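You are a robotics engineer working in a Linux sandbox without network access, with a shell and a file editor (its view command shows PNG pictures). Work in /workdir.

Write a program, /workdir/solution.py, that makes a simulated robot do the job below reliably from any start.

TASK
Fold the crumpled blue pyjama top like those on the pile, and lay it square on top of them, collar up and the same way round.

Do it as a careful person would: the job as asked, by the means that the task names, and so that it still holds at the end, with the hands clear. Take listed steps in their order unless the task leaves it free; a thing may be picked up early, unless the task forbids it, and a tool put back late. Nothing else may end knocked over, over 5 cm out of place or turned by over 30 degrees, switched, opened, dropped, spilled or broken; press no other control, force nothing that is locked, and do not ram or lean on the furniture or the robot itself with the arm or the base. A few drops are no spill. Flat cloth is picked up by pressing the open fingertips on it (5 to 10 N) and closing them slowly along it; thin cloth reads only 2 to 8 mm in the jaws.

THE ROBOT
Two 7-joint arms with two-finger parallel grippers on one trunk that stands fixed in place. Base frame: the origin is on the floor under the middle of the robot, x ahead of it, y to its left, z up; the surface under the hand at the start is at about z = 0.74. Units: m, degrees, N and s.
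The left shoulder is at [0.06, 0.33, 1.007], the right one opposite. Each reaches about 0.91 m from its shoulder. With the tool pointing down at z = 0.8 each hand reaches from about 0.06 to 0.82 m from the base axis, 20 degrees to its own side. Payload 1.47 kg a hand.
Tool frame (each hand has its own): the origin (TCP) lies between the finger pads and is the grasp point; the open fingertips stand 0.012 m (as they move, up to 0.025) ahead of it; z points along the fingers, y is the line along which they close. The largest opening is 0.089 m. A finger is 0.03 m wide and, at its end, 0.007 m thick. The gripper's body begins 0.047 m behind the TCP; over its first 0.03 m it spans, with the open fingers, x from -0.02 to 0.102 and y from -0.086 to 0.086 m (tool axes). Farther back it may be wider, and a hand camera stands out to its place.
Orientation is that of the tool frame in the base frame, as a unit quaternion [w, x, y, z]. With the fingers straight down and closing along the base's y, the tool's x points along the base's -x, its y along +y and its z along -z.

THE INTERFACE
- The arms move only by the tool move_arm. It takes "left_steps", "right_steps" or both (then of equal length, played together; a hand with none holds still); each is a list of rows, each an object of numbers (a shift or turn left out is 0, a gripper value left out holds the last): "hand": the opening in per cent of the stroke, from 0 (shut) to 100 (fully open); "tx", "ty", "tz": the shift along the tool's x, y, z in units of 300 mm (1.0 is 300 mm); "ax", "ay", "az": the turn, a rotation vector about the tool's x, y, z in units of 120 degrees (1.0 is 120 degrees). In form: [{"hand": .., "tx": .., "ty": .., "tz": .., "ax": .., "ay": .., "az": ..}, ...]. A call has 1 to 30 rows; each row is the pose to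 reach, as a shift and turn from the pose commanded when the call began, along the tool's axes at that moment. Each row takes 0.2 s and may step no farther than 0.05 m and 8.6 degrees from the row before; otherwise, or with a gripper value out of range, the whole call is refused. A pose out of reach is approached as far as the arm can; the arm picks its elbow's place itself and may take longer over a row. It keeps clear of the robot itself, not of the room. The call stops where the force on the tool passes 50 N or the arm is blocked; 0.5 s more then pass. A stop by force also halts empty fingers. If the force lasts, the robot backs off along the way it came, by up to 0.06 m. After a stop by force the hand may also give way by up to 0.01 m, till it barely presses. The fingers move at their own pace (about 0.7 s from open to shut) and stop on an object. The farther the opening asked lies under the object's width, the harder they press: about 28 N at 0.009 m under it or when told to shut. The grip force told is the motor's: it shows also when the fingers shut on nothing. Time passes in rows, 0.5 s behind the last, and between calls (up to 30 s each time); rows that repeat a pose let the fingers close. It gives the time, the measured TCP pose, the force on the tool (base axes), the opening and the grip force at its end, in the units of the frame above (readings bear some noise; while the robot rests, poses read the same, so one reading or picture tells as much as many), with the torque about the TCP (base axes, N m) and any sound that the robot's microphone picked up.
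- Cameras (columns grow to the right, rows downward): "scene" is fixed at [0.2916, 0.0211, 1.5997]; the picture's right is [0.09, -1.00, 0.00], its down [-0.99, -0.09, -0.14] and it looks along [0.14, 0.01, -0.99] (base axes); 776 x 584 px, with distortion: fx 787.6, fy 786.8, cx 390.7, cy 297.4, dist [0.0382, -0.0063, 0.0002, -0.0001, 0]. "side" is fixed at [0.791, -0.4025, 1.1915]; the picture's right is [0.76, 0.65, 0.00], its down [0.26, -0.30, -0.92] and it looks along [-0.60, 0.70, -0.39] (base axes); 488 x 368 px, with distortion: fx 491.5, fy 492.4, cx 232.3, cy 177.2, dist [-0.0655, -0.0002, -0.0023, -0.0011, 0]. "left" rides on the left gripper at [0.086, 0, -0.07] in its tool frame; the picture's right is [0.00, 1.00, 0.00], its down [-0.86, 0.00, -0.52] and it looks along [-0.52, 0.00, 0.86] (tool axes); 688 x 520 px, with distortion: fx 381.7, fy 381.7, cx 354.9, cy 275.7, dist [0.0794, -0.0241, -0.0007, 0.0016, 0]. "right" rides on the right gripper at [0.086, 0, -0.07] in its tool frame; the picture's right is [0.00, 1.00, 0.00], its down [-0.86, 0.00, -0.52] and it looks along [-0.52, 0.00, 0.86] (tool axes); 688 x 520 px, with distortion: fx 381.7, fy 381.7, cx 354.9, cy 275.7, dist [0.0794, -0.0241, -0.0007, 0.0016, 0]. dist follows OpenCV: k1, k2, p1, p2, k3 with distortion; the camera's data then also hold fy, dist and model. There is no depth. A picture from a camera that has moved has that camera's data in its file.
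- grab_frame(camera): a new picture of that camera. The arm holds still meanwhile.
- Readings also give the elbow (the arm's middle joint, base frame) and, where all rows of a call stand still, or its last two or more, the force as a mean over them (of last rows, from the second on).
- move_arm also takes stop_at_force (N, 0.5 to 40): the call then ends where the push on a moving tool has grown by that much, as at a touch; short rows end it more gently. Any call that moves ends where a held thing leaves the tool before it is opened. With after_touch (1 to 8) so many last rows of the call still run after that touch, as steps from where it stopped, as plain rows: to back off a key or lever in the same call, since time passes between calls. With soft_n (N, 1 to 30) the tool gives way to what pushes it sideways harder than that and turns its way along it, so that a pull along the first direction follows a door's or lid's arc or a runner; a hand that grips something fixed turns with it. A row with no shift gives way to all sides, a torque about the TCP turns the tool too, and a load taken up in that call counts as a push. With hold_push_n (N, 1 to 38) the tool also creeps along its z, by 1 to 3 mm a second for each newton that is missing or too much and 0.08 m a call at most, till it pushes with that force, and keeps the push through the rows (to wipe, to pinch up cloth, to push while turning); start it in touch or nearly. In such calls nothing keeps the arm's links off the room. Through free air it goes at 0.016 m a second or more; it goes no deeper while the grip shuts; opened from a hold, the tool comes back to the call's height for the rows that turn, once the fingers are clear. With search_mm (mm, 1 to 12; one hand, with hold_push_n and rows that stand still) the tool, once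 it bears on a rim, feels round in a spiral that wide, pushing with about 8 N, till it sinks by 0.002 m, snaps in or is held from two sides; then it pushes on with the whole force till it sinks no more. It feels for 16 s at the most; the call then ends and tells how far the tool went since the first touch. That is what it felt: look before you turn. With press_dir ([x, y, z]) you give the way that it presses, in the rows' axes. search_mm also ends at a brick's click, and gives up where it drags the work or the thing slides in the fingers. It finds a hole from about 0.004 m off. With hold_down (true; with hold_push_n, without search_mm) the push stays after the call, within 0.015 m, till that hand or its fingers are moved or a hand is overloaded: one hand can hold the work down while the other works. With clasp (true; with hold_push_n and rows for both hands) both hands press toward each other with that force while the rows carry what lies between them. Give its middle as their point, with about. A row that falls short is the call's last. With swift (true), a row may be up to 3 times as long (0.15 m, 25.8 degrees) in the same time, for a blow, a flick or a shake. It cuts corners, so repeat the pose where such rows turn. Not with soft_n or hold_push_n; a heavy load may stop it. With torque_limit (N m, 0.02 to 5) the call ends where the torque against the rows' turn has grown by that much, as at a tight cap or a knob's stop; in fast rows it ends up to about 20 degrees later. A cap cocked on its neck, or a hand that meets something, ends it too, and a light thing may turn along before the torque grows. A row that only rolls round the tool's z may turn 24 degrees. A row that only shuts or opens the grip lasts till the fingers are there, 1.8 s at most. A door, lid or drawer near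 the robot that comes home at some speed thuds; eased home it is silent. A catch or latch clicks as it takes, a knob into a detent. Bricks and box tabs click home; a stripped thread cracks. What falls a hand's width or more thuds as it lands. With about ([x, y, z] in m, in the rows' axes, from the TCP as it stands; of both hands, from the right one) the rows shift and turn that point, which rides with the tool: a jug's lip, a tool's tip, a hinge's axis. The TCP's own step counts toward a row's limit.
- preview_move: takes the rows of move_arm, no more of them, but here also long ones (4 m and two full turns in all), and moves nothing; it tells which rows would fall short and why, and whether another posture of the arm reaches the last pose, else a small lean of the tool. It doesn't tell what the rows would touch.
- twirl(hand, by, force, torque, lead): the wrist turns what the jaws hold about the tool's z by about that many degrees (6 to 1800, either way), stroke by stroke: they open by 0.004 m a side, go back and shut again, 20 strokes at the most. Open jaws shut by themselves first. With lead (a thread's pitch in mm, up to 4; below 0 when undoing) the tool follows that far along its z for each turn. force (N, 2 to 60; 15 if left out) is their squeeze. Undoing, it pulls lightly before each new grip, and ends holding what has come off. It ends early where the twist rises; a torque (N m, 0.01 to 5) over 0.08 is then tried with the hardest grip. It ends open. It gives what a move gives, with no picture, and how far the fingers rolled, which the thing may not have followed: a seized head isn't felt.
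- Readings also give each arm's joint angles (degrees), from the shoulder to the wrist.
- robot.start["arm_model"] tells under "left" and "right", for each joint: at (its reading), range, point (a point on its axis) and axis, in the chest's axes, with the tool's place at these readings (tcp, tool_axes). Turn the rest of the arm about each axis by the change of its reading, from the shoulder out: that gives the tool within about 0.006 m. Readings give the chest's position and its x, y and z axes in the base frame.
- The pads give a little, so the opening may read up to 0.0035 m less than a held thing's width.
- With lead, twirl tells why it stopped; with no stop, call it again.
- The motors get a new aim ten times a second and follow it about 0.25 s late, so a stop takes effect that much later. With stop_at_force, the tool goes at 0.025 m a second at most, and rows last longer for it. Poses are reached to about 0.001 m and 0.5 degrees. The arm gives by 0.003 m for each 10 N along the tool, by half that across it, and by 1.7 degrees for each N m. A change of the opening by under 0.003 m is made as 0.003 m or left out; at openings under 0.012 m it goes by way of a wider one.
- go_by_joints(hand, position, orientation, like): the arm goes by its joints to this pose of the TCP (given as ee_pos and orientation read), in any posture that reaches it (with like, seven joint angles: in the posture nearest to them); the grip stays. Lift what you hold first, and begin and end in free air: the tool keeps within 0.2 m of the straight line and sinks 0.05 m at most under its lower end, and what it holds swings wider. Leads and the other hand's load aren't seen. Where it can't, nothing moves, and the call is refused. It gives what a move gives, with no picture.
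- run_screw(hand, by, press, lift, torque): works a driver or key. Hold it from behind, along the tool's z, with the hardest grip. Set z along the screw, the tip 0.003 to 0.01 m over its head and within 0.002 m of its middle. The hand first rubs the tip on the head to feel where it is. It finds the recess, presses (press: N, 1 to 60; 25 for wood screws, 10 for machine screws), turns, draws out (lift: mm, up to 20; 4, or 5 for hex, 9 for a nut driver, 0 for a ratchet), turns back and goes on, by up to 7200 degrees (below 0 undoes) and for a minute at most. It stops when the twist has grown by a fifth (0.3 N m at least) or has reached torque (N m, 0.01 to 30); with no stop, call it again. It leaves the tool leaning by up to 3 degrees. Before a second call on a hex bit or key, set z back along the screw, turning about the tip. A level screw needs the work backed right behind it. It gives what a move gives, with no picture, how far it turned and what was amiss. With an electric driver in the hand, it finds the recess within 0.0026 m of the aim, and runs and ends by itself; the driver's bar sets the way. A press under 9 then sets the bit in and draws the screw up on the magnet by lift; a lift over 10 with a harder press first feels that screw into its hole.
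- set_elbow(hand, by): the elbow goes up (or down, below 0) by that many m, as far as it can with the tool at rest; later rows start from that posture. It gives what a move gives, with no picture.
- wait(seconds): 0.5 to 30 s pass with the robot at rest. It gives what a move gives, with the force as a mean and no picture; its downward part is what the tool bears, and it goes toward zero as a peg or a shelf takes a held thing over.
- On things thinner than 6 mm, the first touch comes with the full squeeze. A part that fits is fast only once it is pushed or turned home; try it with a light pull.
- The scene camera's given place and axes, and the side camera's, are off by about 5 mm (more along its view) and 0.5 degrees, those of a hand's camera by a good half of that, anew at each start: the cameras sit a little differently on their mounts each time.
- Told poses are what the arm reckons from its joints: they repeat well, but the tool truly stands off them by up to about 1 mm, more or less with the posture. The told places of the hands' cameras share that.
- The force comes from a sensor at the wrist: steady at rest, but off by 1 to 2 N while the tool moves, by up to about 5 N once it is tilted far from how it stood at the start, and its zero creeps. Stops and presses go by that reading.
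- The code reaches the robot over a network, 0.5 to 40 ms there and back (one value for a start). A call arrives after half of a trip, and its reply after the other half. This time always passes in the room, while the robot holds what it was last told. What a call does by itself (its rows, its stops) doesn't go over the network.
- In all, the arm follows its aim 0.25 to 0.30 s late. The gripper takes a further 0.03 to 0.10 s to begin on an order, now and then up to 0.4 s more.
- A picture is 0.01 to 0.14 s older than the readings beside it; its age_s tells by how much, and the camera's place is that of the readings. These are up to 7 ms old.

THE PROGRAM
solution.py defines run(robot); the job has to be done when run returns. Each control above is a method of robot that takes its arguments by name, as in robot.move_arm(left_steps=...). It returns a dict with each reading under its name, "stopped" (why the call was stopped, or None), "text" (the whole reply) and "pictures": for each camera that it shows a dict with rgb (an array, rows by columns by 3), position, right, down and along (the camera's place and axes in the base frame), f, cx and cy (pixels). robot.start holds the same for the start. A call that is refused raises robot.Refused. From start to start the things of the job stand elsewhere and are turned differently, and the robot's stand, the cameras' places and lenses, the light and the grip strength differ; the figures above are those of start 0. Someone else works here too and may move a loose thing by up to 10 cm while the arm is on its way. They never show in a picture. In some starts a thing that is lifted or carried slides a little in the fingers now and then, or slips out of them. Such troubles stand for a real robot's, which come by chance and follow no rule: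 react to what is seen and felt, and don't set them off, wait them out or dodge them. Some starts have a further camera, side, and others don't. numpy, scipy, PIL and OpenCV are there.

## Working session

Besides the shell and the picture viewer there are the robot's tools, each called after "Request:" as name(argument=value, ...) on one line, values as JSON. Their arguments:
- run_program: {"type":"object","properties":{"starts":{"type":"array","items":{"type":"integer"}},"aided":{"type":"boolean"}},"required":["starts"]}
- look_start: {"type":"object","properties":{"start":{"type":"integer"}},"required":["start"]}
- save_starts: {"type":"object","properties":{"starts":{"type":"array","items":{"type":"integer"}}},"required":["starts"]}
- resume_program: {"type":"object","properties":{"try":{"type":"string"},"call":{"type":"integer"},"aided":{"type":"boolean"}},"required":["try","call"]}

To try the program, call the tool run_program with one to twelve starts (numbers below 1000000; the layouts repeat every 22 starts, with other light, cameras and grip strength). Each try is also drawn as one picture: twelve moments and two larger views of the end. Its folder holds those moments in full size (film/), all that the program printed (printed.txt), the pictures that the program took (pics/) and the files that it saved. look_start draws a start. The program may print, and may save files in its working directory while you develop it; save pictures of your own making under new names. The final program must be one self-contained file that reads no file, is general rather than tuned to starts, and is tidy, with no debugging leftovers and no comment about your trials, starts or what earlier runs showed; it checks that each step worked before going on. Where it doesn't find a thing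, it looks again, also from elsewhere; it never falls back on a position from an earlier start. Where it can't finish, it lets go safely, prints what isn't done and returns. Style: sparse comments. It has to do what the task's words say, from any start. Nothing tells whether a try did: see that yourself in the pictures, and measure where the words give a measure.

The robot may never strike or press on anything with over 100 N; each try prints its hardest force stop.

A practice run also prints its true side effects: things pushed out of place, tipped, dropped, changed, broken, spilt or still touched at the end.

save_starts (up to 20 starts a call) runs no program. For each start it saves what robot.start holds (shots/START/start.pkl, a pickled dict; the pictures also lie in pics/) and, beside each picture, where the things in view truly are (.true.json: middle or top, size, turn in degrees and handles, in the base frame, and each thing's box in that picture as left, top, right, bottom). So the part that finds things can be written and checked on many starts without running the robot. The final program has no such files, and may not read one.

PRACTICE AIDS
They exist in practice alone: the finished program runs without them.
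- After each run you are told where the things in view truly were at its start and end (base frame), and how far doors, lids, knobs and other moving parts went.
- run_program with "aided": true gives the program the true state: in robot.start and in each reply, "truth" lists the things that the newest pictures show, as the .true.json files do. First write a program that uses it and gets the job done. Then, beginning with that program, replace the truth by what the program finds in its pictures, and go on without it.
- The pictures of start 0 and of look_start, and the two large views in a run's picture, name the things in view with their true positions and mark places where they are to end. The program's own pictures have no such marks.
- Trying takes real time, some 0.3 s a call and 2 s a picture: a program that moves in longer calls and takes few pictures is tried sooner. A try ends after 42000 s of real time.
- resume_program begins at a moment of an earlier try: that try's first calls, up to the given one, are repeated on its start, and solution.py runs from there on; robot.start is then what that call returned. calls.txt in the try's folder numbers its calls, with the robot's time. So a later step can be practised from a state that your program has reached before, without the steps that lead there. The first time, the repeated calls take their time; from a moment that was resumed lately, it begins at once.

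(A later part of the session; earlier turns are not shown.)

```bash
cd /workdir; cat src/f_hands*
```

```text
# ---------------------------------------------------------------- handling cloth

OPENING, LET_GO = 0.034, 0.024
PRESS = 7.5
LAST_FRESH_START, MOST_PINCHES = 32, 44
LAY_RUN = 0.07
FOLD_ROLL, LAY_ROLL = 40, 30
TURNS = np.arange(0, 360, 10)
HAND_CORNERS = np.array([[0, 0.066, -0.072], [0, -0.066, -0.072], [0.1, 0, -0.072],
                         [0, 0.032, -0.03], [0, -0.032, -0.03]])
LONG_LIFT = ((0.03, 0.03, 0.2, 0.2), (0.25, 0.25, 0.65, 0.65), (0.6, 0.6, 0.95, 0.95), (1, 1, 1, 1))
SHORT_LIFT = ((0, 0, 0, 0.3), (0.03, 0.03, 0, 1), (0.2, 0.45, 0.2, 1), (0.55, 0.85, 0.55, 1), (1, 1, 1, 1))
WITHDRAWAL = [(0, 0), (0, 0), (0.018, 0.009), (0.04, 0.026), (0.055, 0.06), (0.06, 0.1)]

Plan = collections.namedtuple('Plan', 'cost spots poses keys ends onward centre')


@dataclasses.dataclass
class Spot:
    """A place to pinch, with the way into the cloth and the line along which the jaws should close."""
    point: np.ndarray
    inward: np.ndarray
    closing: np.ndarray
    care: float = 0.3
    thickness: float = 0.005
    opening: float = OPENING
    roll: float = 0.0
    lean: tuple = (0.0, 0.0)
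    on_pile: bool = False

    def shut(self, pose):
        """The pose after a pinch in which the inner finger has stayed in its place."""
        jaws = tool_axes(pose)[0, :2, 1]
        return shifted(pose, jaws * np.clip(1.4 * jaws @ self.inward, -1, 1) * self.opening / 2)


@dataclasses.dataclass
class Hang:
    """Cloth on the hands: the held points, the outline and the way up, all in the cloth's own axes."""
    held: np.ndarray
    shape: np.ndarray
    upward: np.ndarray

    def depths(self):
        return self.held @ self.upward - (self.shape @ self.upward).min()

    def flipped(self):
        return Hang(*(part * [-1, 1] for part in (self.held, self.shape, self.upward)))


class Placements:
    """The ways in which cloth can lie on the free table; a call takes points of its own axes to each of them."""

    def __init__(self, bench):
        grid = np.meshgrid(np.arange(bench.edge + 0.08, 0.8, 0.015), np.arange(-0.4, 0.45, 0.02))
        places = np.stack(grid, -1).reshape(-1, 2)
        places = places[sample(bench.clear, places) < -0.07]
        self.centre, self.turn = np.repeat(places, len(TURNS), 0), np.tile(TURNS, len(places))

    def __call__(self, points):
        return self.centre + turned(np.atleast_2d(points)[:, None], self.turn)


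def twisting(degrees):
    return (wrap(degrees) / 110) ** 4


def wrench(plan):
    """By how many degrees the line between the hands comes to turn in the fingers."""
    path = {h: np.vstack([plan.poses[h], plan.keys[h], plan.ends[h]]) for h in HANDS}
    line = unit(path['left'][:, :3] - path['right'][:, :3])
    held = np.array([np.einsum('nij,ni->nj', tool_axes(poses), line) for poses in path.values()])
    return np.degrees(np.arccos(np.clip(dot(held, held[:, :1]), -1, 1))).max()


class Hands:
    """Pinching, laying and folding."""

    def __init__(self, arms, bench):
        self.arms, self.bench = arms, bench
        self.holding, self.released, self.pinches = set(), [], 0

    def can_start_anew(self):
        return self.pinches < LAST_FRESH_START

    def leeway(self):
        """A factor on the limits of neatness that grows as the steps run out."""
        return np.interp(self.pinches, [14, LAST_FRESH_START], [1.0, 1.3])

    def just_held(self, point):
        return any(length(point - place) < 0.07 for place in self.released)

    def over_pile(self, poses):
        """Whether the fingers and the gripper's body stay above the pile or well beside it."""
        corners = poses[:, None, :3] + np.einsum('nij,kj->nki', tool_axes(poses), HAND_CORNERS)
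        return all((sample(self.bench.off_pile, points[points[..., 2] < self.bench.pile_height + 0.006][:, :2]) > room).all()
                   for points, room in ((corners, 0.02), (poses[:, :3], PILE_ROOM)))

    def feasible(self, poses, keys):
        """Whether the hands can come down on the poses and then follow the keys."""
        over = {h: self.arms.leaned(h, shifted(p, z=0.11))[0] for h, p in poses.items()}
        idle = {h: self.arms.parked(h) for h in HANDS if h not in poses}
        rows = self.arms.trace({h: [p, *keys[h]] for h, p in poses.items()}, over)
        return self.arms.feasible(rows, idle) and all(map(self.over_pile, rows.values()))

    def floor(self, spot, doubt):
        return self.bench.pile_height if spot.on_pile else self.bench.floor(spot.point, doubt)

    def choices(self, spots, goals, turn=0.0):
        return {h: self.arms.grip_choices(h, s, self.floor(s, 0.012) + 0.01, goals[h], turn) for h, s in spots.items()}

    def holds(self, hand):
        return self.arms.gap(hand) > 0.001

    def check_hold(self):
        if not all(self.holds(h) for h in self.holding):
            raise Trouble('the cloth is not in the fingers')

    def press_on(self, spots, poses):
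        """Set the open fingertips on the spots, with a light push."""
        arms, resting = self.arms, {}
        for hand, pose in poses.items():
            spot = spots[hand]
            cloth = max(0.003, spot.thickness - spot.opening * abs(tool_axes(pose)[0, 2, 1]))
            resting[hand] = shifted(pose, z=self.floor(spot, 0.03) + cloth + overhang(pose, spot.opening) - pose[2])
        for hand in HANDS:
            if hand in poses:
                arms.straighten(hand)
            else:
                arms.travel({hand: [arms.parked(hand)]})
        arms.travel(arms.splayed({h: shifted(p, z=0.11) for h, p in resting.items()}), spot.opening)
        for hand in poses:
            arms.straighten(hand)
        arms.move({h: [shifted(p, z=0.06)] for h, p in resting.items()})
        zero = {h: arms.force(h)[2] for h in poses}
        arms.move({h: [shifted(p, z=0.008), p] for h, p in resting.items()})
        for _ in range(20):
            push = {h: arms.force(h)[2] - zero[h] for h in poses}
            if all(5 <= p <= 10 for p in push.values()):
                break
            arms.play({h: [shifted(arms.pose(h), z=-0.004 if p < 0.8 else (p - PRESS) * 0.0004)]
                       for h, p in push.items()})

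    def pinch(self, spots, poses):
        if self.pinches == MOST_PINCHES:
            raise GiveUp('too many steps have failed')
        self.pinches += 1
        self.press_on(spots, poses)
        share, rows = np.array([0.25, 0.5, 0.75, 1, 1]), {}
        for hand, spot in spots.items():
            pose, gaps = self.arms.pose(hand), spot.opening * (1 - share)
            rows[hand] = pose + share[:, None] * (spot.shut(pose) - pose)
            rows[hand][:, 2] += [overhang(pose, max(gap, spot.thickness)) - overhang(pose, spot.opening) for gap in gaps]
        self.holding = set(poses)
        self.arms.play(rows, gaps)
        self.check_hold()

    def release(self, onward=np.zeros(2)):
        """Open a little and draw the fingers off the cloth, onward where the arms can."""
        arms = self.arms
        poses, self.holding = {h: arms.pose(h) for h in self.holding}, set()
        self.released = [pose[:2] for pose in poses.values()]
        for share in (1, 0.5, 0):
            rows = {h: arms.leaned(h, [shifted(p, onward * share * far, z) for far, z in WITHDRAWAL])
                    for h, p in poses.items()}
            if arms.feasible(rows) and all(map(self.over_pile, rows.values())):
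                break
        arms.play(rows, LET_GO + max(arms.gap(h) for h in poses) - 0.005)

    def set_down(self):
        """After a failed step: bring what is still held down on the free table and let go."""
        arms, bench = self.arms, self.bench
        try:
            for hand in [h for h in self.holding if not self.holds(h)]:
                self.holding.remove(hand)
                arms.move({hand: [shifted(arms.pose(hand), z=0.06)]}, 0.05)
                if self.holding and arms.pose(hand)[2] > bench.pile_height + 0.12:
                    arms.travel({hand: [arms.parked(hand)]})
            poses = {h: arms.pose(h) for h in self.holding}
            if poses and min(p[2] for p in poses.values()) > bench.pile_height + 0.06:
                middle = np.mean([p[:3] for p in poses.values()], 0)
                over = bench.workplace - middle[:2]
                arms.move({h: [shifted(p, over), shifted(p, over, bench.height + 0.08 - middle[2])]
                           for h, p in poses.items()})
                bench.middle = bench.workplace
        except Trouble:
            pass
        if self.holding:
            with contextlib.suppress(Trouble):
                self.release()

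    def attempt(self, step, plan):
        """Whether the step ran to its end; the hands are empty after it either way."""
        try:
            step(plan)
        except Trouble:
            self.set_down()
            return False
        return True

    def rolled(self, hand, pose, drag, roll):
        """The pose leaning back against the drag by about `roll`, with its sideways lean kept if the reach allows."""
        pitch, rolls = pose[4:] @ across(drag), np.arange(-40, 41, 5.0)
        poses = np.tile(pose, (len(rolls), 1))
        poses[:, 4:] = pitch * across(drag) - rolls[:, None] * drag
        poses = self.arms.leaned(hand, poses)
        return poses[np.argmin(((poses[:, 4:] @ across(drag) - pitch) / 10) ** 2 + ((poses[:, 4:] @ drag + roll) / 30) ** 2)]

    def let_go_pose(self, hand, pick, place, turn, drag, roll):
        limits = self.arms.bearing(hand, place) + np.array([-1, 1]) * (YAW_RANGE - 10)
        pose = self.rolled(hand, np.r_[place, np.clip(pick[3] + turn, *limits), turned(pick[4:], turn)], drag, roll)
        return shifted(pose, z=overhang(pose, LET_GO))

    def top_pose(self, hand, end, drag, depth, floor, run):
        """The pose in which the cloth hangs free, before it is drawn out along `drag` to the end."""
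        return self.rolled(hand, shifted(end, -drag * (depth + run), floor + depth + 0.035 - end[2]), drag, 0)

    def route(self, picks, tops, turn, stages):
        """Key poses from the pinch up to the free hang; a stage holds the shares of way, turn, lean and height."""
        before, after = (np.mean([p[:2] for p in poses.values()], 0) for poses in (picks, tops))
        keys = {}
        for hand, pick in picks.items():
            top, a = tops[hand], pick[:2] - before
            swing, keys[hand] = wrap(heading(top[:2] - after) - heading(a)), []
            for share, twist, lean, rise in stages:
                radius = max(length(a) - 0.006 * rise, 0)
                keys[hand].append(np.r_[
                    before + share * (after - before) + radius * way(heading(a) + twist * swing),
                    pick[2:4] + [rise, twist] * (top[2:4] - pick[2:4]),
                    (1 - lean) * turned(pick[4:], twist * turn) + lean * turned(top[4:], (twist - 1) * turn)])
        return keys

    def moves(self, spots, places, turn, drag, depths, floor, run):
        """Pinch poses and paths that lay the spots at the places."""
        stages = SHORT_LIFT if max(depths.values()) < 0.25 else LONG_LIFT
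        for cost, poses in self.arms.grips(self.choices(spots, places, turn)):
            picks = {h: spots[h].shut(p) for h, p in poses.items()}
            for roll in (LAY_ROLL, LAY_ROLL / 2, 0):
                ends = {h: self.let_go_pose(h, p, np.r_[places[h], floor + 0.007 + spots[h].thickness], turn, drag, roll)
                        for h, p in picks.items()}
                ends = {h: end[0] for h, end in self.arms.splayed(ends).items()}
                tops = {h: self.top_pose(h, end, drag, depths[h], floor, run) for h, end in ends.items()}
                keys = self.arms.splayed(self.route(picks, tops, turn, stages))
                if self.feasible(picks, {h: [*keys[h], ends[h], shifted(ends[h], z=0.09)] for h in keys}):
                    yield Plan(cost, spots, poses, keys, ends, drag, None)
                    break

    def plan_move(self, spots, places, turn, drag, depths, floor, run=LAY_RUN):
        """The best of these moves, or None; a folded top must not be wrenched between the hands."""
        plans = self.moves(spots, places, turn, drag, depths, floor, run)
        if max(depths.values()) >= 0.25:
            return next(plans, None)
        return min((plan._replace(cost=plan.cost + (wrench(plan) / 12) ** 2) for plan in plans),
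                   key=lambda plan: plan.cost, default=None)

    def lay_costs(self, hang, place):
        """For each order of the hands: what it costs to draw the hanging cloth out into each placement."""
        arms, bench = self.arms, self.bench
        rim, ends = place(np.vstack([hang.shape, resample(hang.shape, 0.07)])), place(hang.held)
        drag, high = turned(hang.upward, place.turn), bench.height + hang.depths().max()
        tops = ends - drag * (hang.depths()[:, None, None] + LAY_RUN)
        trail = np.vstack([rim - drag * LAY_RUN, rim])
        cost = (excess(sample(bench.clear, trail) + 0.015, 0.015).max(0) + bench.off_table_sides(tops).max(0)
                + excess(sample(bench.roomy, ends) + 0.1, 0.02).max(0)
                + excess(bench.edge + 0.02 - rim[..., 0], 0.04).max(0)
                + (trail[..., 0].min(0) < bench.edge) * (drag[:, 1] / 0.3) ** 2
                + bench.pile_strain(np.vstack([ends, ends + 0.02 * drag]))
                + 50 * ((ends[..., 0] < bench.edge + 0.02) | (sample(bench.clear, ends) > -0.015)).any(0))
        if len(ends) == 1:
            return {(h,): cost + arms.strain(h, ends[0], bench.height) + 0.5 * arms.strain(h, tops[0], high)
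                    + excess(bench.edge + 0.12 - tops[0][:, 0], 0.03) for h in HANDS}
        return {HANDS[::order]: cost + 0.5 * arms.pair_strain(*ends[::order], bench.height)
                + 0.3 * arms.pair_strain(*(ends[::order] + 0.05 * drag), bench.height).clip(0, 20)
                + 0.3 * arms.pair_strain(*tops[::order], high) for order in (1, -1)}

    def lay_plans(self, spots, place, hangs):
        """Ways to hang the cloth from the spots and lay it out, the best first.

        Each hang comes with what each placement costs later.
        """
        options, picks = [], np.array([spot.point for spot in spots])
        for hang, later in hangs:
            ends = place(hang.held)
            twist = wrap(heading(ends[0] - ends[-1]) - heading(picks[0] - picks[-1]))
            for hands, cost in self.lay_costs(hang, place).items():
                cost = cost + later + twisting(twist) + (
                    self.arms.pair_strain(**dict(zip(hands, picks))) if len(hands) == 2 else self.arms.strain(*hands, *picks))
                for _ in range(8):
                    k = np.argmin(cost)
                    options.append((cost[k], hands, hang, k, twist[k]))
                    cost = np.where(length(ends - ends[:, k:k + 1]).max(0) < 0.035, np.inf, cost)
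        for cost, hands, hang, k, twist in sorted(options, key=lambda option: option[0]):
            plan = cost < 200 and self.plan_move(
                dict(zip(hands, spots)), dict(zip(hands, place(hang.held)[:, k])), twist,
                turned(hang.upward, place.turn[k]), dict(zip(hands, hang.depths())), self.bench.height)
            if plan:
                yield plan._replace(cost=cost + 0.5 * plan.cost, centre=place(hang.shape.mean(0))[0, k])

    def plan_lay(self, spots, place, hangs):
        return next(self.lay_plans(spots, place, hangs), None)

    def stretch(self, ends):
        """Draw the hands apart till the cloth between them is taut; the ends are brought to that width."""
        arms = self.arms

        def span(poses):
            return poses['left'][:3] - poses['right'][:3]

        def widened(poses, width):
            change = unit(span(poses)) * (width - length(span(poses))) / 2
            return {h: shifted(p, SIDE[h] * change[:2], SIDE[h] * change[2]) for h, p in poses.items()}

        slack = None
        while True:
            now = {h: arms.pose(h) for h in HANDS}
            width = length(span(now))
            pull = (arms.force('right') - arms.force('left')) @ unit(span(now)) / 2
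            slack = min(pull, 0.2) if slack is None else slack
            wider, last = widened(now, width + 0.028), widened(ends, width + 0.028)
            if (pull > slack + 0.55 or width > 0.47 or not arms.feasible(arms.trace({h: [wider[h], last[h]] for h in HANDS}))
                    or not all(p[0] > self.bench.edge and self.over_pile(p[None]) for p in last.values())):
                return widened(ends, width - np.clip((pull - slack - 0.7) * 0.012, 0, 0.022))
            arms.move({h: [p] for h, p in wider.items()})
            self.check_hold()

    def carry(self, plan, taut=False):
        arms = self.arms
        self.pinch(plan.spots, plan.poses)
        arms.move(plan.keys)
        self.check_hold()
        ends = self.stretch(plan.ends) if taut else plan.ends
        arms.move({h: [end] for h, end in ends.items()})
        self.check_hold()
        self.bench.middle = plan.centre
        self.release(plan.onward)

    def lay(self, plan):
        self.carry(plan, len(plan.ends) == 2)

    def arc(self, hand, pick, origin, normal, height, roll, pull):
        radius = max((pick[:2] - origin) @ normal - 0.015 * abs(way(pick[3]) @ normal), 0.04)
        place = np.r_[pick[:2] + (pull - 2 * radius) * normal, self.bench.height + height]
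        end = self.let_go_pose(hand, pick, place, 0.0, -normal, roll)
        start, keys = np.r_[pick[:2], self.bench.height + 0.01, pick[3:]], []
        for angle in np.radians(np.arange(30, 181, 30)):
            key = start + (end - start) * angle / math.pi
            key[:2] = pick[:2] + normal * (pull - radius * (1 - math.cos(angle)))
            keys.append(shifted(key, z=min(0.75 * radius + 0.01, radius) * math.sin(angle)))
        return [shifted(keys[0], -pull * normal)] + keys if pull else keys

    def plan_fold(self, spots, origin, normal, height, pull=0.0):
        """Pinch poses and arcs that turn the flap on the normal's side over the line through the origin.

        With `pull` the whole cloth is first drawn that far along the normal.
        """
        plans = []
        for hands in itertools.permutations(HANDS, len(spots)):
            taken = dict(zip(hands, spots))
            goals = {h: mirrored(s.point, normal, origin @ normal) + pull * normal for h, s in taken.items()}
            for (cost, poses), roll in itertools.product(self.arms.grips(self.choices(taken, goals), 10), (FOLD_ROLL, 0)):
                cost += 1.5 * (roll == 0)
                if any(plan.cost < cost for plan in plans):
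                    continue
                picks = {h: taken[h].shut(p) for h, p in poses.items()}
                arcs = {h: self.arms.leaned(h, self.arc(h, p, origin, normal, height, roll, pull)) for h, p in picks.items()}
                keys = self.arms.splayed(arcs)
                if self.feasible(picks, {h: [*k, shifted(k[-1], z=0.09)] for h, k in keys.items()}):
                    cost += max(abs(keys[h] - arcs[h]).max() / 8 for h in keys) ** 2
                    cost += sum(self.arms.strain(h, goal, self.bench.height) for h, goal in goals.items()).clip(0, 8) / 2
                    plans.append(Plan(cost, taken, poses, keys, None, -normal, None))
        return min(plans, key=lambda plan: plan.cost, default=None)

    def fold(self, plan):
        self.pinch(plan.spots, plan.poses)
        self.arms.move(plan.keys, step=0.035)
        self.check_hold()
        self.release(plan.onward)
```

```bash
cd /workdir; cat src/d_shirt* src/e_eyes*
```

```text
# ---------------------------------------------------------------- the top's pattern

HALF_PATTERN = np.array([[0, -0.208], [0.155, -0.208], [0.157, 0.046], [0.196, 0.038], [0.241, 0.113],
                         [0.19, 0.148], [0.14, 0.175], [0.05, 0.215], [0, 0.205]])
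PATTERN = np.vstack([HALF_PATTERN, HALF_PATTERN[-2:0:-1] * [-1, 1]])
PATTERN_RIM = resample(PATTERN, 0.025)
FINE_RIM = resample(PATTERN, 0.008)
HEM_LINE, COLLAR_LINE = HALF_PATTERN[:, 1].min(), HALF_PATTERN[:, 1].max()
MOTIF = np.array([0.0, 0.076])
CORNERS = {(name, side): (HALF_PATTERN[corner] * [side, 1], unit(np.multiply(inward, [side, 1])))
           for side in (1, -1) for name, corner, inward in (('hem', 1, (-1, 1)), ('cuff', 4, (-1, -0.15)))}
UNFOLDED = 1.0


def pattern_layer():
    mask = np.zeros((501, 501), np.uint8)
    cv2.fillPoly(mask, [np.int32(np.round((PATTERN / CELL + 250) * 16))], 1, shift=4)
    return signed_distance(mask)


PATTERN_DISTANCE = pattern_layer()


def pattern_distance(points):
    cells = points / CELL + 250
    return ndimage.map_coordinates(PATTERN_DISTANCE, [cells[..., 1], cells[..., 0]], order=1, mode='nearest')


def mirrored(points, normal, offset):
    return points - 2 * (dot(points, normal) - offset)[..., None] * normal


def folded(points, normal, offset):
    return points - 2 * np.maximum(dot(points, normal) - offset, 0)[..., None] * normal


def loss(errors):
    return np.log1p((errors / 0.008) ** 2).mean(-1)


def best_guess(misfits, guesses):
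    """Robust least squares from several guesses at once."""
    steps = np.array([0.002, 0.002, 0.6, 0.6, 0.002])
    for _ in range(20):
        errors = misfits(guesses)
        slopes = np.stack([misfits(guesses + s) - errors for s in np.diag(steps)], -1)
        weighted = (slopes / (1 + (errors[..., None] / 0.008) ** 2)).transpose(0, 2, 1)
        change = np.linalg.solve(weighted @ slopes + 1e-6 * np.eye(5), weighted @ errors[..., None])
        guesses = guesses - change[..., 0] * steps
    errors = misfits(guesses)
    best = np.argmin(loss(errors))
    return guesses[best], errors[best]


def rim_misfits(guesses, blob, rim):
    """For rows of x, y, turn, heading and offset of a crease: how far the rim lies outside the silhouette."""
    rim = guesses[:, None, :2] + turned(folded(rim, way(guesses[:, 3:4]), guesses[:, 4:5]), guesses[:, 2:3])
    hanging = np.maximum(blob.brink + 0.006 - rim[..., 0], 0)
    rim[..., 0] += hanging
    outside = sample(blob.distance, rim)
    free = np.where(guesses[:, 4:5] > UNFOLDED / 2, 0.09, 0.03)
    return np.where(hanging > 0, np.maximum(outside, 0), outside) + 0.25 * np.maximum(hanging - free, 0)


def misfits(guesses, blob, outline):
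    """How far the pattern lies outside the silhouette, and the outline off the pattern's."""
    normal, offset = way(guesses[:, 3:4]), guesses[:, 4:5]
    points = turned(outline - guesses[:, None, :2], -guesses[:, 2:3])
    layers = np.minimum(pattern_distance(points), pattern_distance(mirrored(points, normal, offset)))
    apart = np.maximum(layers, dot(points, normal) - offset)
    return np.c_[np.maximum(rim_misfits(guesses, blob, PATTERN_RIM), 0),
                 np.where(outline[:, 0] < blob.brink + 0.008, np.maximum(apart, 0), apart)]


class Fit:
    """The pattern, flat or folded once, laid over a silhouette."""

    def __init__(self, blob, guess, errors):
        self.blob, self.guess = blob, guess
        self.centre, self.turn, self.normal, self.offset = guess[:2], guess[2], way(guess[3]), guess[4]
        self.error, self.worst = loss(errors), abs(errors).max()

    @classmethod
    def search(cls, blob, guesses):
        outline, guesses = resample(blob.outline, 0.018), np.array(guesses, float)
        guesses = guesses[np.argsort(loss(misfits(guesses, blob, outline[::2])))[:40]]
        return cls(blob, *best_guess(lambda g: misfits(g, blob, outline), guesses))

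    @classmethod
    def flat(cls, blob):
        return cls.search(blob, [[*blob.centre, turn, 0, UNFOLDED] for turn in range(0, 360, 15)])

    @classmethod
    def creased(cls, blob):
        grid = np.stack(np.meshgrid(*[np.arange(-0.25, 0.25, 0.015)] * 2), -1).reshape(-1, 2)
        cloth = grid[pattern_distance(grid) < 0]
        guesses = []
        for crease, offset in itertools.product(range(-90, 270, 15), np.arange(0, 0.2, 0.03)):
            normal = way(crease)
            points = folded(cloth, normal, offset)
            twice = pattern_distance(mirrored(cloth, normal, offset)) < 0
            middle = np.average(points, 0, 1 / (1 + twice))
            guesses += [[*(blob.centre - turned(middle, turn)), turn, crease, offset] for turn in range(0, 360, 15)]
        return cls.search(blob, guesses)

    def followed(self, blob, crease, normal):
        """The flat fit, moved along with the part of the outline that a fold has left as it was."""
        outline = resample(self.blob.outline, 0.008)
        rim = self.own(outline[((outline - crease) @ normal < -0.025) & (outline[:, 0] > blob.brink + 0.008)])
        return Fit(blob, *best_guess(lambda g: rim_misfits(g, blob, rim), self.guess[None]))

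    def place(self, points):
        return self.centre + turned(folded(np.asarray(points, float), self.normal, self.offset), self.turn)

    def own(self, points):
        return turned(points - self.centre, -self.turn)

    def missing(self, points):
        return rim_misfits(self.guess[None], self.blob, np.atleast_2d(points))[0]

    def crease_distance(self, point):
        """How far the point lies in the part that is turned over."""
        return point @ self.normal - self.offset

    def doubled(self, point):
        return pattern_distance(mirrored(point, self.normal, self.offset)[None])[0] < 0.015

    def front_chance(self):
        """The chance that the part which isn't turned over lies front up."""
        shows = 1.0 if self.blob.motif is not None else 0.3 if self.doubled(MOTIF) else 0.0
        return 0.5 - (shows - 0.5) * np.clip(self.crease_distance(MOTIF) / 0.025, -1, 1)

    def agrees(self):
        return self.blob.motif is None or length(self.blob.motif - self.place(MOTIF)) < 0.06

# ---------------------------------------------------------------- looking and feeling

SIZE_MARGIN = np.array([0.012, 0.008])
PILE_ROOM = 0.046
SHARP_EDGE = 0.05


class Bench:
    """What is known of the table and the pile."""

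    def __init__(self, robot, arms):
        self.robot, self.arms = robot, arms
        self.height = TABLE_HEIGHT
        self.pile_height = TABLE_HEIGHT + 0.04
        self.edge = 0.0
        self.sides = (-1.0, 1.0)
        self.pile = self.pile_mask = self.pile_shift = self.middle = self.workplace = None
        self.surface = np.ones((len(MAP_X), len(MAP_Y)), bool)
        self.roomy = self.clear = self.off_pile = None

    def viewpoint(self, hand, target, aside, height=0.6):
        """The pose from which the hand's camera sees the target above the fingers."""
        shoulder = self.arms.shoulder[hand]
        y = np.clip(target[1] + aside, shoulder[1] - 0.4, shoulder[1] + 0.4)
        x = np.clip(target[0] - height / 5, 0.43, 0.56 + (0.6 - height) / 2)
        pose = np.array([x, y, self.height + height, 0, 19 + math.degrees(math.atan2(target[0] - x, height)), 0])
        pose[:3] -= tool_axes(pose)[0] @ HAND_CAMERA
        return pose

    def shoot(self, poses):
        for hand, pose in poses.items():
            if self.arms.wound_up(hand) or abs(self.arms.state[hand + '_joint angles'][6]) > 165:
                self.arms.unwind(hand, self.arms.parked(hand))
        self.arms.travel({hand: [pose] for hand, pose in poses.items()}, STROKE)
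        return [self.robot.grab_frame(camera=hand)['pictures'][hand] for hand in poses]

    def overview(self, target, spread=0.135):
        poses = {h: self.viewpoint(h, target, SIDE[h] * spread) for h in HANDS}
        return self.shoot(poses)

    def silhouette(self, pictures, measure, z):
        """The patch of a colour, and a place at its rim that no picture shows."""
        view = Map(pictures, z)
        mask = view.patch(measure, self.surface, self.edge)
        if mask.sum() * CELL ** 2 < 0.008:
            return view, None, None
        hidden = np.argwhere(grown(mask, 0.006) & ~view.seen)
        return view, Blob(mask, self.edge), from_cells(hidden[len(hidden) // 2][::-1]) if len(hidden) else None

    def find(self, pictures, measure, z, name):
        """Look from further places till the patch is seen whole."""
        pictures = list(pictures)
        sweep = [(x, y) for y in (0.0, -0.45, 0.45) for x in (0.4, 0.75)]
        for tries in range(len(sweep) + 3):
            view, blob, hidden = self.silhouette(pictures, measure, z)
            if blob and (hidden is None or tries >= 3 + 6 - len(sweep)):
                return view, blob
            if not blob and not sweep:
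                break
            pictures += self.overview(hidden if blob else sweep.pop(0))
        raise GiveUp(f'the {name} was not found')

    def survey(self):
        y = np.mean([self.arms.pose(h)[1] for h in HANDS])
        for hand in HANDS:
            self.arms.unwind(hand, self.viewpoint(hand, (0.72, y), SIDE[hand] * 0.2))
        pictures = self.overview((0.72, y), 0.2) + self.overview((0.32, y), 0.2)
        view, heap = self.find(pictures, blueness, self.height + 0.01, 'blue top')
        view, green = self.find(view.pictures, greenness, self.pile_height, 'pile')
        view = Map(view.pictures, self.height)
        known = grown(heap.mask, 0.035) | grown(green.mask, 0.045)
        even = grown(grown(view.layer(plain) > 0.5, 0.002), -0.002)
        patches = ndimage.label(grown(even & ~known, -0.01))[0]
        touching = np.bincount(patches[grown(known, 0.02)])
        touching[0] = 0
        table = grown(np.isin(patches, np.flatnonzero(touching > 0.2 * touching.max())), 0.01)
        columns = table[:, table.any(0) & ~grown(known, 0.01).any(0)]
        self.edge = np.median(MAP_X[columns.argmax(0)]) - 0.005
        doubtful = grown(grown(~(table | known | (MAP_X < self.edge + 0.02)[:, None]), -0.014), 0.014)
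        self.surface = ~ndimage.binary_propagation(doubtful & (view.layer(contrast) > SHARP_EDGE), mask=doubtful)
        self.roomy = signed_distance(self.surface)
        self.sides = MAP_Y[table.any(0)][[0, -1]]
        for hand, side in zip(HANDS, self.sides[::-1]):
            self.arms.elbow_room[hand] = max(ELBOW_ROOM, SIDE[hand] * (side - self.arms.shoulder[hand][1]))
        self.note_pile(green.mask)
        self.middle = heap.centre
        self.feel_table(heap)
        self.feel_pile(green.centre)

    def note_pile(self, mask):
        self.pile_mask, self.off_pile = mask, signed_distance(mask)
        self.clear = signed_distance(self.surface & ~grown(mask, 0.02))
        line = np.c_[np.full(len(MAP_Y), max(self.edge + 0.2, 0.5)), MAP_Y]
        cramped = excess(sample(self.clear, line) + 0.22, 0.05) + self.off_table_sides(line)
        self.workplace = line[np.argmin(cramped + (MAP_Y / 0.3) ** 2)]

    def off_table_sides(self, points):
        """A cost of having a raised hand near the table's ends, beyond which nothing is known."""
        return excess(np.maximum(self.sides[0] - points[..., 1], points[..., 1] - self.sides[1]) + 0.3, 0.06)

    def crease_strain(self, corners):
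        """A cost of having the folded top's crease between these corners, where a finger has to get under it."""
        return (excess(sample(self.clear, corners) + 0.045, 0.012) + excess(self.edge + 0.04 - corners[..., 0], 0.01)).max(0)

    def pile_strain(self, points):
        """A cost of pinching right beside the pile."""
        return excess(PILE_ROOM + 0.02 - sample(self.off_pile, points), 0.01).max(0)

    def lane_strain(self, corners):
        """A cost of having the folded top where the pile has yet to be slid."""
        passing = [sample(self.off_pile, corners - s * across(self.pile.axis)) for s in np.linspace(0, self.pile_shift, 5)]
        return excess(0.06 - np.min(passing, (0, 1)), 0.012) * bool(self.pile_shift)

    def floor(self, point, doubt=0.0):
        """The height of the surface under a point; within `doubt` of the pile it is the pile's."""
        return self.pile_height if sample(self.off_pile, point[None])[0] < doubt else self.height

    def nearest_hand(self, point):
        return min(HANDS, key=lambda h: length(point - self.arms.shoulder[h][:2]))

    def alone(self, hand):
        """Get the other hand out of the way."""
        other, = set(HANDS) - {hand}
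        self.arms.travel({other: [self.arms.parked(other)]})

    def touch(self, point, top):
        """The height of the surface at a point, felt from above."""
        hand = self.nearest_hand(point)
        self.alone(hand)
        pose = self.arms.leaned(hand, np.r_[point, top, self.arms.bearing(hand, point), 0, 0])[0]
        self.arms.travel({hand: [shifted(pose, z=0.08), pose]}, 0.0)
        self.arms.play({hand: [shifted(pose, z=-d) for d in np.arange(0.003, 0.09, 0.003)]}, stop_at_force=2)
        felt, touched = self.arms.pose(hand), self.arms.state['stopped']
        self.arms.move({hand: [shifted(felt, z=0.12)]}, STROKE)
        if not touched:
            raise GiveUp('the surface was not felt')
        return felt[2] - overhang(felt, 0.0)

    def feel_table(self, heap):
        ring = heap.centre + way(np.arange(0, 360, 15)) * (length(heap.outline - heap.centre).max() + 0.05)
        ring = ring[(sample(self.clear, ring) < -0.04) & (ring[:, 0] > self.edge + 0.05)]
        if len(ring):
            spot = min(ring, key=lambda p: self.arms.strain(self.nearest_hand(p), p))
            felt = self.touch(spot, self.height + 0.03)
            if abs(felt - self.height) < 0.015:
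                self.height = felt

    def feel_pile(self, near):
        for _ in range(3):
            self.measure_pile(near)
            near = self.pile.centre
            felt = self.touch(near, self.height + 0.085)
            if felt > self.height + 0.015:
                self.pile_height = felt
                return
        raise GiveUp('the pile was not felt')

    def close_views(self, point, z):
        hand = self.nearest_hand(point)
        self.alone(hand)
        return [self.shoot({hand: self.viewpoint(hand, point, aside, 0.42 + z - self.height)})[0]
                for aside in (0.11, -0.11)]

    def measure_pile(self, near):
        view, green = self.find(self.close_views(near, self.pile_height), greenness, self.pile_height, 'pile')
        self.pile = Box(green, collar_way(green))
        self.note_pile(green.mask)

    def stack_middle(self, near, colour):
        return self.find(self.close_views(near, self.pile_height), colour, self.pile_height + 0.01, 'pile')[1].centre

    def fold_size(self):
        """The length and width to fold to; the pile's rounded edges make it look a little smaller."""
        return np.array([self.pile.length, self.pile.width]) + SIZE_MARGIN

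    def blue(self, pictures, z):
        view, blob = self.find(pictures, blueness, z, 'blue top')
        return view, blob.with_motif(np.where(view.seen, view.layer(print_warmth), -1))

    def look(self, thickness=0.006):
        """The blue top's silhouette."""
        target = (np.clip(self.middle[0], self.edge + 0.22, self.edge + 0.3), self.middle[1])
        view, blob = self.blue(self.overview(target), self.height + thickness)
        self.middle = blob.centre
        green = Map(view.pictures, self.pile_height).patch(greenness, self.surface, self.edge)
        if green.sum() > 0.8 * self.pile_mask.sum():
            self.note_pile(green)
        return blob

    def look_closely(self, axis):
        """The folded top's rectangle, on the table or on the pile."""
        z = self.floor(self.middle, 0.03) + 0.012
        view, blob = self.blue(self.close_views(self.middle, z), z)
        if self.floor(blob.centre, 0.03) != self.floor(self.middle, 0.03):
            view, blob = self.blue(view.pictures, self.floor(blob.centre, 0.03) + 0.012)
        self.middle = blob.centre
        green = Map(view.pictures, self.pile_height).layer(greenness) > 0
        stray = largest(grown(green & (self.off_pile > 0.012) & (self.off_pile < 0.12), -0.002))
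        if stray.sum() * CELL ** 2 > 5e-4 and self.floor(blob.centre, 0.03) > self.height:
            self.note_pile(self.pile_mask | grown(stray, 0.016))
            raise Trouble('the pile has been moved')
        return Box(blob, axis)
```

```bash
cd /workdir; cat src/i_stack*; cat dev/debug.py dev/ids0.py dev/x3.py
```

```text
# ---------------------------------------------------------------- stacking

CREASE_GRIP = 0.021
UNROLLING = 0.012
LANDING_RUNS = (0.06, 0.03)
MOST_LANDINGS = 3
FINGER_HALF_WIDTH = 0.018


class Stacker:
    """Carries the folded top by both ends of its crease and lays it on the pile, front up.

    A pile that only one arm reaches is slid nearer for this, and back afterwards.
    """

    def __init__(self, arms, bench, hands):
        self.arms, self.bench, self.hands = arms, bench, hands
        self.aim, self.home = np.zeros(3), None

    def on_pile(self, point):
        return self.bench.floor(point, 0.03) > self.bench.height

    def crease_spots(self, bundle):
        """Spots at the ends of the crease, the one to the left of the axis first."""
        on_pile = self.on_pile(bundle.centre)
        inset, roll = (0.012, 0) if on_pile else (0.006, 24)
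        return [Spot(bundle.place(along + inset, aside), bundle.axis, bundle.axis, care=6, thickness=0.012,
                     opening=0.05, roll=roll, on_pile=on_pile) for along, aside in bundle.grips]

    def destination(self, grips, depth, aim, run):
        """The top's middle, the places of both hands, the way they draw, and their poses where the top hangs."""
        pile = self.bench.pile
        centre, axis = pile.place(*aim[:2]), turned(pile.axis, aim[2])
        places = dict(zip(HANDS, centre + turned(grips + [CREASE_GRIP - UNROLLING / 2, 0], heading(axis))))
        tops = {h: self.hands.top_pose(h, np.r_[place, 0, heading(axis) + 90 * SIDE[h], 0, 0], -axis,
                                       depth, self.bench.pile_height, run) for h, place in places.items()}
        return centre, places, -axis, tops

    def needed_shift(self):
        """How far the pile has to go to its left for both hands to reach over it."""
        bench = self.bench
        size = bench.fold_size() - [UNROLLING, 2 * CORNER_INSET]

        def reached(shift, run):
            tops = self.destination(size / 2 * [[-1, 1], [-1, -1]], size[0] - 0.03, [0, shift, 0], run)[3]
            return all(self.arms.reaches(h, top)[0] for h, top in tops.items())

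        if reached(0, min(LANDING_RUNS)):
            return 0.0
        step = 0.02 * np.sign(bench.pile.own(bench.workplace)[1])
        for shift in step * np.arange(1, 25):
            if reached(shift, max(LANDING_RUNS)):
                return shift + step
        raise GiveUp('the pile is out of reach')

    def slide(self, centre, shift, lean):
        """Push the pile to its left with both open fingertips, low at its side."""
        arms, bench, hand = self.arms, self.bench, self.bench.nearest_hand(self.home.centre)
        onward = np.sign(shift) * across(self.home.axis)

        def at(distance, height=0.0):
            point = centre + (distance - bench.fold_size()[1] / 2 - FINGER_HALF_WIDTH) * onward
            pose = arms.leaned(hand, np.r_[point, bench.height + 0.005 + height, heading(-onward), lean * onward])[0]
            return shifted(pose, z=overhang(pose, STROKE))

        bench.alone(hand)
        arms.travel({hand: [at(-0.04, 0.16)]}, STROKE)
        arms.straighten(hand)
        arms.move({hand: [at(-0.04, 0.03), at(-0.035)]})
        arms.move({hand: [at(0), at(abs(shift))]}, step=0.014)
        arms.move({hand: [at(abs(shift) - 0.035), at(abs(shift) - 0.045, 0.16)]})

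    def fetch_pile(self):
        bench = self.bench
        for _ in range(3):
            self.home = self.home or bench.pile
            self.slide(bench.pile.centre, bench.pile_shift, 0)
            bench.measure_pile(bench.pile.place(0, bench.pile_shift))
            bench.pile_shift = self.needed_shift()
            if not bench.pile_shift:
                return
        raise GiveUp('the pile does not slide')

    def return_pile(self):
        """Slide a fetched pile back to where it stood, with what lies on it."""
        if self.home is None:
            return
        centre = self.bench.pile.centre
        colour = either_top if self.on_pile(self.bench.middle) else greenness
        for _ in range(3):
            self.slide(centre, -self.home.own(centre)[1], 15)
            centre = self.bench.stack_middle(self.home.centre, colour)
            if abs(self.home.own(centre)[1]) < 0.02:
                return
        raise GiveUp('it does not slide')

    def plan_carry(self, bundle, face):
        """The step that lays the top down the pile's way; `face` is 1 if its front is up now, else -1."""
        spots = dict(zip(HANDS[::face], self.crease_spots(bundle)))
        grips, depth = bundle.grips[::face] * [1, face], bundle.length - 0.03
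        for run in LANDING_RUNS:
            centre, places, drag, tops = self.destination(grips, depth, self.aim + [0, self.bench.pile_shift, 0], run)
            turn = wrap(heading(places['left'] - places['right']) - heading(spots['left'].point - spots['right'].point))
            for hand, top in tops.items():
                spots[hand].lean = turned(0.7 * (top[4:] @ across(drag)) * across(drag), -turn)
            plan = self.hands.plan_move(spots, places, turn, drag, dict.fromkeys(HANDS, depth), self.bench.pile_height, run)
            if plan:
                return plan._replace(centre=centre)
        return None

    def plan_turn(self, bundle, face):
        """A step that lays the top on the free table so that it can be carried from there."""
        bench, half = self.bench, np.array([bundle.length, bundle.width]) / 2
        hang = Hang(bundle.grips + [CREASE_GRIP, 0], half * [[1, 1], [1, -1], [-1, -1], [-1, 1]], way(180))
        place, found = Placements(bench), []
        for new_face in (1, -1):
            laid = hang if new_face == face else hang.flipped()
            corners = place(laid.shape)
            later = (carrying(self.arms, bench, *place(laid.held)[::face]) + bench.crease_strain(corners[2:])
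                     + bench.lane_strain(corners) + (new_face < 0))
            for plan in itertools.islice(self.hands.lay_plans(self.crease_spots(bundle), place, [(laid, later)]), 6):
                onward = self.plan_carry(bundle.moved(plan.centre, -plan.onward), new_face)
                found.append(plan._replace(cost=plan.cost + (onward.cost if onward else 100) + TURNING_COST))
                if onward:
                    break
        return min(found, key=lambda plan: plan.cost, default=None)

    def next_step(self, bundle):
        face = 1 if bundle.blob.motif is not None else -1
        plans = [None if self.bench.pile_shift else self.plan_carry(bundle, face)]
        if not plans[0] or plans[0].cost > 2 * TURNING_COST:
            plans.append(self.plan_turn(bundle, face))
        if not any(plans):
            raise Trouble('the folded top is out of reach')
        return min(filter(None, plans), key=lambda plan: plan.cost)

    def shape_fault(self, bundle):
        """How far the bundle is from a neat one of the pile's size; the limit is 1."""
        return max(abs([bundle.length, bundle.width] - self.bench.fold_size()).max() / 0.021,
                   bundle.spill / 0.012, (1 - bundle.fill) / 0.13)

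    def place_fault(self, top):
        """How far the top is from lying square on the pile, front up and collar to collar; the limit is 1."""
        if top.blob.motif is None:
            return np.inf
        pile, half = self.bench.pile, self.bench.fold_size() / 2
        motif = top.own(top.blob.motif) - [top.length / 2 - COLLAR_LINE + MOTIF[1], 0]
        return max((abs(pile.own(top.blob.outline)) - half).max() / 0.0175,
                   (half - abs(pile.own(top.corners()))).max() / 0.018,
                   abs(wrap(heading(top.axis) - heading(pile.axis))) / 6, abs(motif / [0.04, 0.022]).max())

    def offset(self, top):
        """How far the top lies off the pile's middle, lengthwise and aside, and by how many degrees it is turned."""
        outline = self.bench.pile.own(top.blob.outline)
        return np.r_[(outline.min(0) + outline.max(0)) / 2, wrap(heading(top.axis) - heading(self.bench.pile.axis))]

    def stack(self, bundle):
        bench, hands, self.aim = self.bench, self.hands, np.zeros(3)
        bench.measure_pile(bench.pile.centre)
        bench.pile_shift, landings = self.needed_shift(), 0
        for _ in range(7):
            if landings == MOST_LANDINGS or (self.shape_fault(bundle) > 1.6 and hands.can_start_anew()):
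                break
            if bench.pile_shift and bench.lane_strain(bundle.corners()) < 3:
                self.fetch_pile()
            plan = self.next_step(bundle)
            laid = hands.attempt(hands.carry, plan)
            bundle = bench.look_closely(-plan.onward if laid else bundle.axis)
            if laid and length(plan.centre - bench.pile.centre) < 0.03:
                if max(self.shape_fault(bundle), self.place_fault(bundle)) < hands.leeway():
                    return
                landings += 1
                self.aim -= 0.7 * np.clip(self.offset(bundle), [-0.02, -0.015, -6], [0.02, 0.015, 6])
        raise Trouble('the top does not lie neatly on the pile')


# ================================================================ development only
import time as _time
import traceback as _traceback
_T0 = _time.time()
_LAST = {'n': 0, 'truth': {}, 'dir': '.'}


def note(*a):
    with open(_LAST['dir'] + '/log.txt', 'a') as f:
        print(*a, file=f)


def r3(v, n=3):
    return np.round(np.asarray(v, float), n).tolist()


class Spy:
    def __init__(self, robot):
        self.r, self.start, self.Refused, self.calls, self.t = robot, robot.start, robot.Refused, 0, 0
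        self.keep(robot.start)

    def keep(self, s):
        for t in s.get('truth') or []:
            _LAST['truth'][t['name']] = t

    def __getattr__(self, name):
        def call(**kw):
            try:
                s = getattr(self.r, name)(**kw)
            except self.Refused as e:
                note('   REFUSED', name, e)
                raise
            self.calls += 1
            self.keep(s)
            self.t = s.get('time_s', self.t)
            if name != 'grab_frame':
                hs = [h for h in HANDS if h + '_steps' in kw or kw.get('hand') == h]
                n = len(kw.get(hs[0] + '_steps', []))
                note(f"   #{self.calls} {self.t:.1f}s r{_time.time() - _T0:.0f} {name[:4]}{n}", *(
                    f"{h[0].upper()} {r3(s[h + '_ee_pos'])} F{r3(s[h + '_ft_force'], 1)} g{s[h + '_finger_gap'] * 1000:.1f} q{[int(v) for v in s[h + '_joint angles']]}" for h in hs),
                    'STOP ' + s['stopped'] if s['stopped'] else '')
                extra = [l[:160] for l in s['text'].split('\n') if l and not l.startswith(('left_', 'right_', 'chest', 'time_s', 'left joints', 'right joints', 'truth', 'stopped', 'stops so far'))]
                if extra:
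                    note('      ', extra)
            return s
        return call


def truth_blue():
    return _LAST['truth'].get('blue pyjama top')


def colour(view):
    return np.dstack([view.layer(lambda c: c[..., k].astype(np.float32)) for k in (2, 1, 0)]).astype(np.uint8)


def save_map(im, tag, centre=None):
    _LAST['n'] += 1
    if centre is not None:
        c = int(np.clip(to_cells(centre)[0], 230, im.shape[1] - 230))
        im = im[10:450, c - 230:c + 230]
    cv2.imwrite(f"{_LAST['dir']}/m{_LAST['n']:02d}_{tag}.png", im[::-1, ::-1])


def spy_on(cls, name, after=None, before=None):
    inner = getattr(cls, name)

    def outer(self, *a, **kw):
        if before:
            before(self, *a, **kw)
        out = inner(self, *a, **kw)
        if after:
            after(self, out, *a, **kw)
        return out
    setattr(cls, name, outer)


def _found(self, out, pictures, measure, z, name):
    view, blob = out
    _LAST['view'], _LAST['blob'] = view, blob
    t = truth_blue()
    note(f'FOUND {name} pics {len(view.pictures)} z {z:.3f} area {blob.area:.4f} centre', r3(blob.centre), 'long', r3(length(np.diff(blob.ends(), axis=0))))
    im = colour(view)
    _LAST['im'] = im.copy()
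    if t and name != 'pile':
        note('   truth', {k: v for k, v in t.items() if k not in ('name', 'box')})
    save_map(im, name[:4], blob.centre)
    np.savez_compressed(f"{_LAST['dir']}/m{_LAST['n']:02d}.npz", mask=blob.mask)


def _fitted(self, out, blob, guess, errors):
    note(f'FIT n{len(errors)} motif {blob.motif is not None} err {self.error:.2f} worst {self.worst:.3f} centre', r3(self.centre), f'turn {self.turn:.1f} crease {heading(self.normal):.0f} offset {self.offset:.3f}')
    _LAST['fit'] = self


def _boxed(self, out, blob, axis):
    note(f'BOX centre {r3(self.centre)} axis {heading(self.axis):.1f} w {self.width:.3f} l {self.length:.3f} fill {self.fill:.2f} spill {self.spill:.3f}')


def short(poses):
    return ' '.join(f"{h[0].upper()}({p[0]:.3f},{p[1]:.3f} {p[3]:.0f} {p[4]:.0f},{p[5]:.0f})" for h, p in sorted(poses.items()))


def _planned(self, plan, *a, **kw):
    note('ACT cost', round(float(plan.cost), 1), _LAST.pop('kind', ''), short(plan.poses), '->', short(plan.ends or {h: k[-1] for h, k in plan.keys.items()}), 'top ' + short({h: k[-1] for h, k in plan.keys.items()}) + f' wrench {wrench(plan):.0f}' if plan.ends and len(plan.ends) == 2 and len(plan.keys['left']) == 5 else '', f'on {heading(plan.onward):.0f} keys {len(next(iter(plan.keys.values())))} r{_time.time() - _T0:.0f}')
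    im = _LAST['im'].copy()
    fit = _LAST.pop('fit', None)
    if fit:
        cv2.polylines(im, [np.int32(to_cells(fit.place(resample(PATTERN, 0.004))))], True, (0, 255, 255), 1)
    for h, p in plan.poses.items():
        col = (0, 0, 255) if h == 'left' else (0, 255, 0)
        for s in (1, -1):
            f = p[:2] + s * across(way(p[3])) * plan.spots[h].opening / 2
            cv2.polylines(im, [np.int32(to_cells([f - 0.015 * way(p[3]), f + 0.015 * way(p[3])]))], False, col, 2)
        path = [p] + list(plan.keys[h]) + ([plan.ends[h]] if plan.ends else [])
        cv2.polylines(im, [np.int32(to_cells(np.array(path)[:, :2]))], False, col, 1)
    save_map(im, 'act', _LAST['blob'].centre)


def _surveyed(self, out):
    note('SURVEY edge', r3(self.edge), 'height', r3(self.height, 4), 'pile', r3(self.pile_height, 4), _LAST['truth'].get('folded green pyjama top'))
    save_map(np.uint8(self.clear < 0) * 200, 'clear')


spy_on(Bench, 'find', _found)
spy_on(Bench, 'survey', _surveyed)
spy_on(Fit, '__init__', _fitted)
spy_on(Box, '__init__', _boxed)
spy_on(Hands, 'carry', before=_planned)
spy_on(Hands, 'fold', before=_planned)
spy_on(Spreader, 'untangle', lambda self, out, o, blob: _LAST.pop('fit', None))
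spy_on(Spreader, 'next_move', lambda self, out, *a: _LAST.update(kind=out[0] if isinstance(out[0], str) else '+'.join(k + str(s) for k, s in out[0])))
spy_on(Spreader, 'plan_hold', lambda self, out, o, fit, names: note('   hold', names, 'front', round(float(fit.front_chance()), 2), out and round(float(out.cost), 1), 'flaws', [_LAST.get('flaws', {}).get(n) for n in names]))
spy_on(Folder, 'foldable', lambda self, out, fit: note('READY foldable', out, 'rough', r3(roughness(fit), 1), 'corners', r3(fit.missing([c for c, _ in CORNERS.values()])), 'neck', r3(fit.missing(NECK_RIM).max()), 'hem', r3(fit.missing(HEM_RIM).max())))
spy_on(Hands, 'set_down', before=lambda self: note('SET DOWN', _traceback.format_exc().strip().split('\n')[-1]))
spy_on(Stacker, 'shape_fault', lambda self, out, b: note('   shape fault', r3(out, 2)))
spy_on(Stacker, 'place_fault', lambda self, out, t: note('   place fault', r3(out, 2), 'off', r3(self.bench.pile.own(t.centre)), r3(wrap(heading(t.axis) - heading(self.bench.pile.axis)), 1),
       'out', r3((abs(self.bench.pile.own(t.blob.outline)) - self.bench.fold_size() / 2).max(0)), 'in', r3((self.bench.fold_size() / 2 - abs(self.bench.pile.own(t.corners()))).max(0)),
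       'motif', t.blob.motif is not None and r3(t.own(t.blob.motif) - [t.length / 2 - COLLAR_LINE + MOTIF[1], 0])))
spy_on(Spreader, 'corner_spot', lambda self, out, fit, name, up: _LAST.setdefault('flaws', {}).update({name: round(float(out[2]), 1)}))
spy_on(Stacker, 'slide', lambda self, out, c, s, lean: note('SLID', r3(c), r3(s)))
spy_on(Stacker, 'needed_shift', lambda self, out: note('SHIFT', r3(out)))
spy_on(Stacker, 'return_pile', lambda self, out: note('RETURNED', _LAST['truth'].get('folded green pyjama top'), _LAST['truth'].get('folded yellow pyjama top')))
_run = run


def run(robot):
    spy = Spy(robot)
    try:
        (experiment if 'experiment' in globals() else _run)(spy)
    except Exception:
        note(_traceback.format_exc())
        print('crash', _traceback.format_exc().strip().split('\n')[-1])
    note('END', spy.t, truth_blue())
IDS = {0: [0.4225, 0.1883, 1.0206, 0.4502, -0.109, 1.0499], 1: [0.3961, 0.504, 1.0573, 0.4598, 0.0497, 1.0126], 2: [0.4297, 0.1716, 1.0031, 0.4346, -0.1586, 1.0547], 3: [0.3535, 0.1693, 1.0951, 0.417, -0.2003, 1.0191], 4: [0.4016, 0.2297, 1.0579, 0.4288, -0.1746, 1.0075], 5: [0.4942, 0.3484, 1.0389, 0.5076, -0.0801, 1.0699], 6: [0.4297, 0.1718, 1.0664, 0.437, -0.1528, 1.0504], 7: [0.4995, 0.3356, 1.038, 0.3798, -0.0951, 1.0774], 8: [0.3621, 0.149, 1.1041, 0.3706, -0.1266, 1.0788], 9: [0.4625, 0.0142, 1.03, 0.4624, -0.4758, 1.0638], 10: [0.438, 0.1501, 1.0392, 0.3685, -0.1324, 1.094], 11: [0.4429, 0.4631, 1.021, 0.4627, -0.0112, 1.0071], 12: [0.4277, 0.3156, 1.0277, 0.4626, -0.0128, 0.9974], 13: [0.3691, 0.131, 1.103, 0.427, -0.1787, 1.0052], 14: [0.3783, 0.389, 1.103, 0.4602, -0.0511, 1.0142], 15: [0.4508, 0.1059, 1.0497, 0.4154, -0.2039, 1.0259], 16: [0.4418, 0.1381, 0.9988, 0.4192, -0.1964, 1.0529], 17: [0.4517, 0.2055, 1.0487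, 0.4349, -0.1598, 1.0611], 18: [0.4552, 0.2459, 1.0891, 0.4293, -0.1734, 1.0213], 19: [0.4985, 0.3385, 1.0231, 0.3862, -0.0641, 1.0611], 20: [0.4627, -0.0057, 1.0746, 0.4799, -0.4234, 1.0826], 21: [0.5158, -0.0253, 0.9968, 0.3598, -0.4128, 1.0915]}


def start_id(s):
    v = np.array(list(s['left_ee_pos']) + list(s['right_ee_pos']))
    return min(IDS, key=lambda i: np.linalg.norm(v - IDS[i]))


def extra_pictures(robot, tag=''):
    for cam in ('scene', 'side'):
        if cam in robot.start['pictures'] and type(robot.r).__name__ != 'Mock':
            robot.grab_frame(camera=cam)
    note('PICS', tag, robot.calls)


CAP = 7500


def _timed(self, *a, **kw):
    if _time.time() - _T0 > CAP:
        raise GiveUp('time')


spy_on(Hands, 'pinch', before=_timed)
spy_on(Hands, 'release', before=lambda self, *a: extra_pictures(self.arms.robot, 'before release'))
spy_on(Hands, 'stretch', after=lambda self, out, ends: extra_pictures(self.arms.robot, 'hang'))
spy_on(Folder, 'fold_sides', before=lambda self, fit: (note('FLAT at call', self.bench.robot.calls), extra_pictures(self.bench.robot, 'flat')))
spy_on(Folder, 'fold_in_half', before=lambda self, strip: (note('STRIP at call', self.bench.robot.calls), extra_pictures(self.bench.robot, 'strip')))
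spy_on(Stacker, 'stack', before=lambda self, b: (note('BUNDLE at call', self.bench.robot.calls), extra_pictures(self.bench.robot, 'bundle')),
       after=lambda self, out, b: note('DONE'))
spy_on(Bench, 'look_closely', after=lambda self, out, a: extra_pictures(self.robot, 'placed'))


def _hung(self):
    if len(self.holding) and self.arms.gap(next(iter(self.holding))) > 0.004 and self.arms.pose(next(iter(self.holding)))[2] > 0.81 and _LAST.get('stacking'):
        extra_pictures(self.arms.robot, 'held')


spy_on(Hands, 'check_hold', after=lambda self, out: _hung(self))
spy_on(Stacker, 'stack', before=lambda self, b: _LAST.update(stacking=True))
spy_on(Spreader, 'spread', before=lambda self, f: _LAST.update(stacking=False))
```

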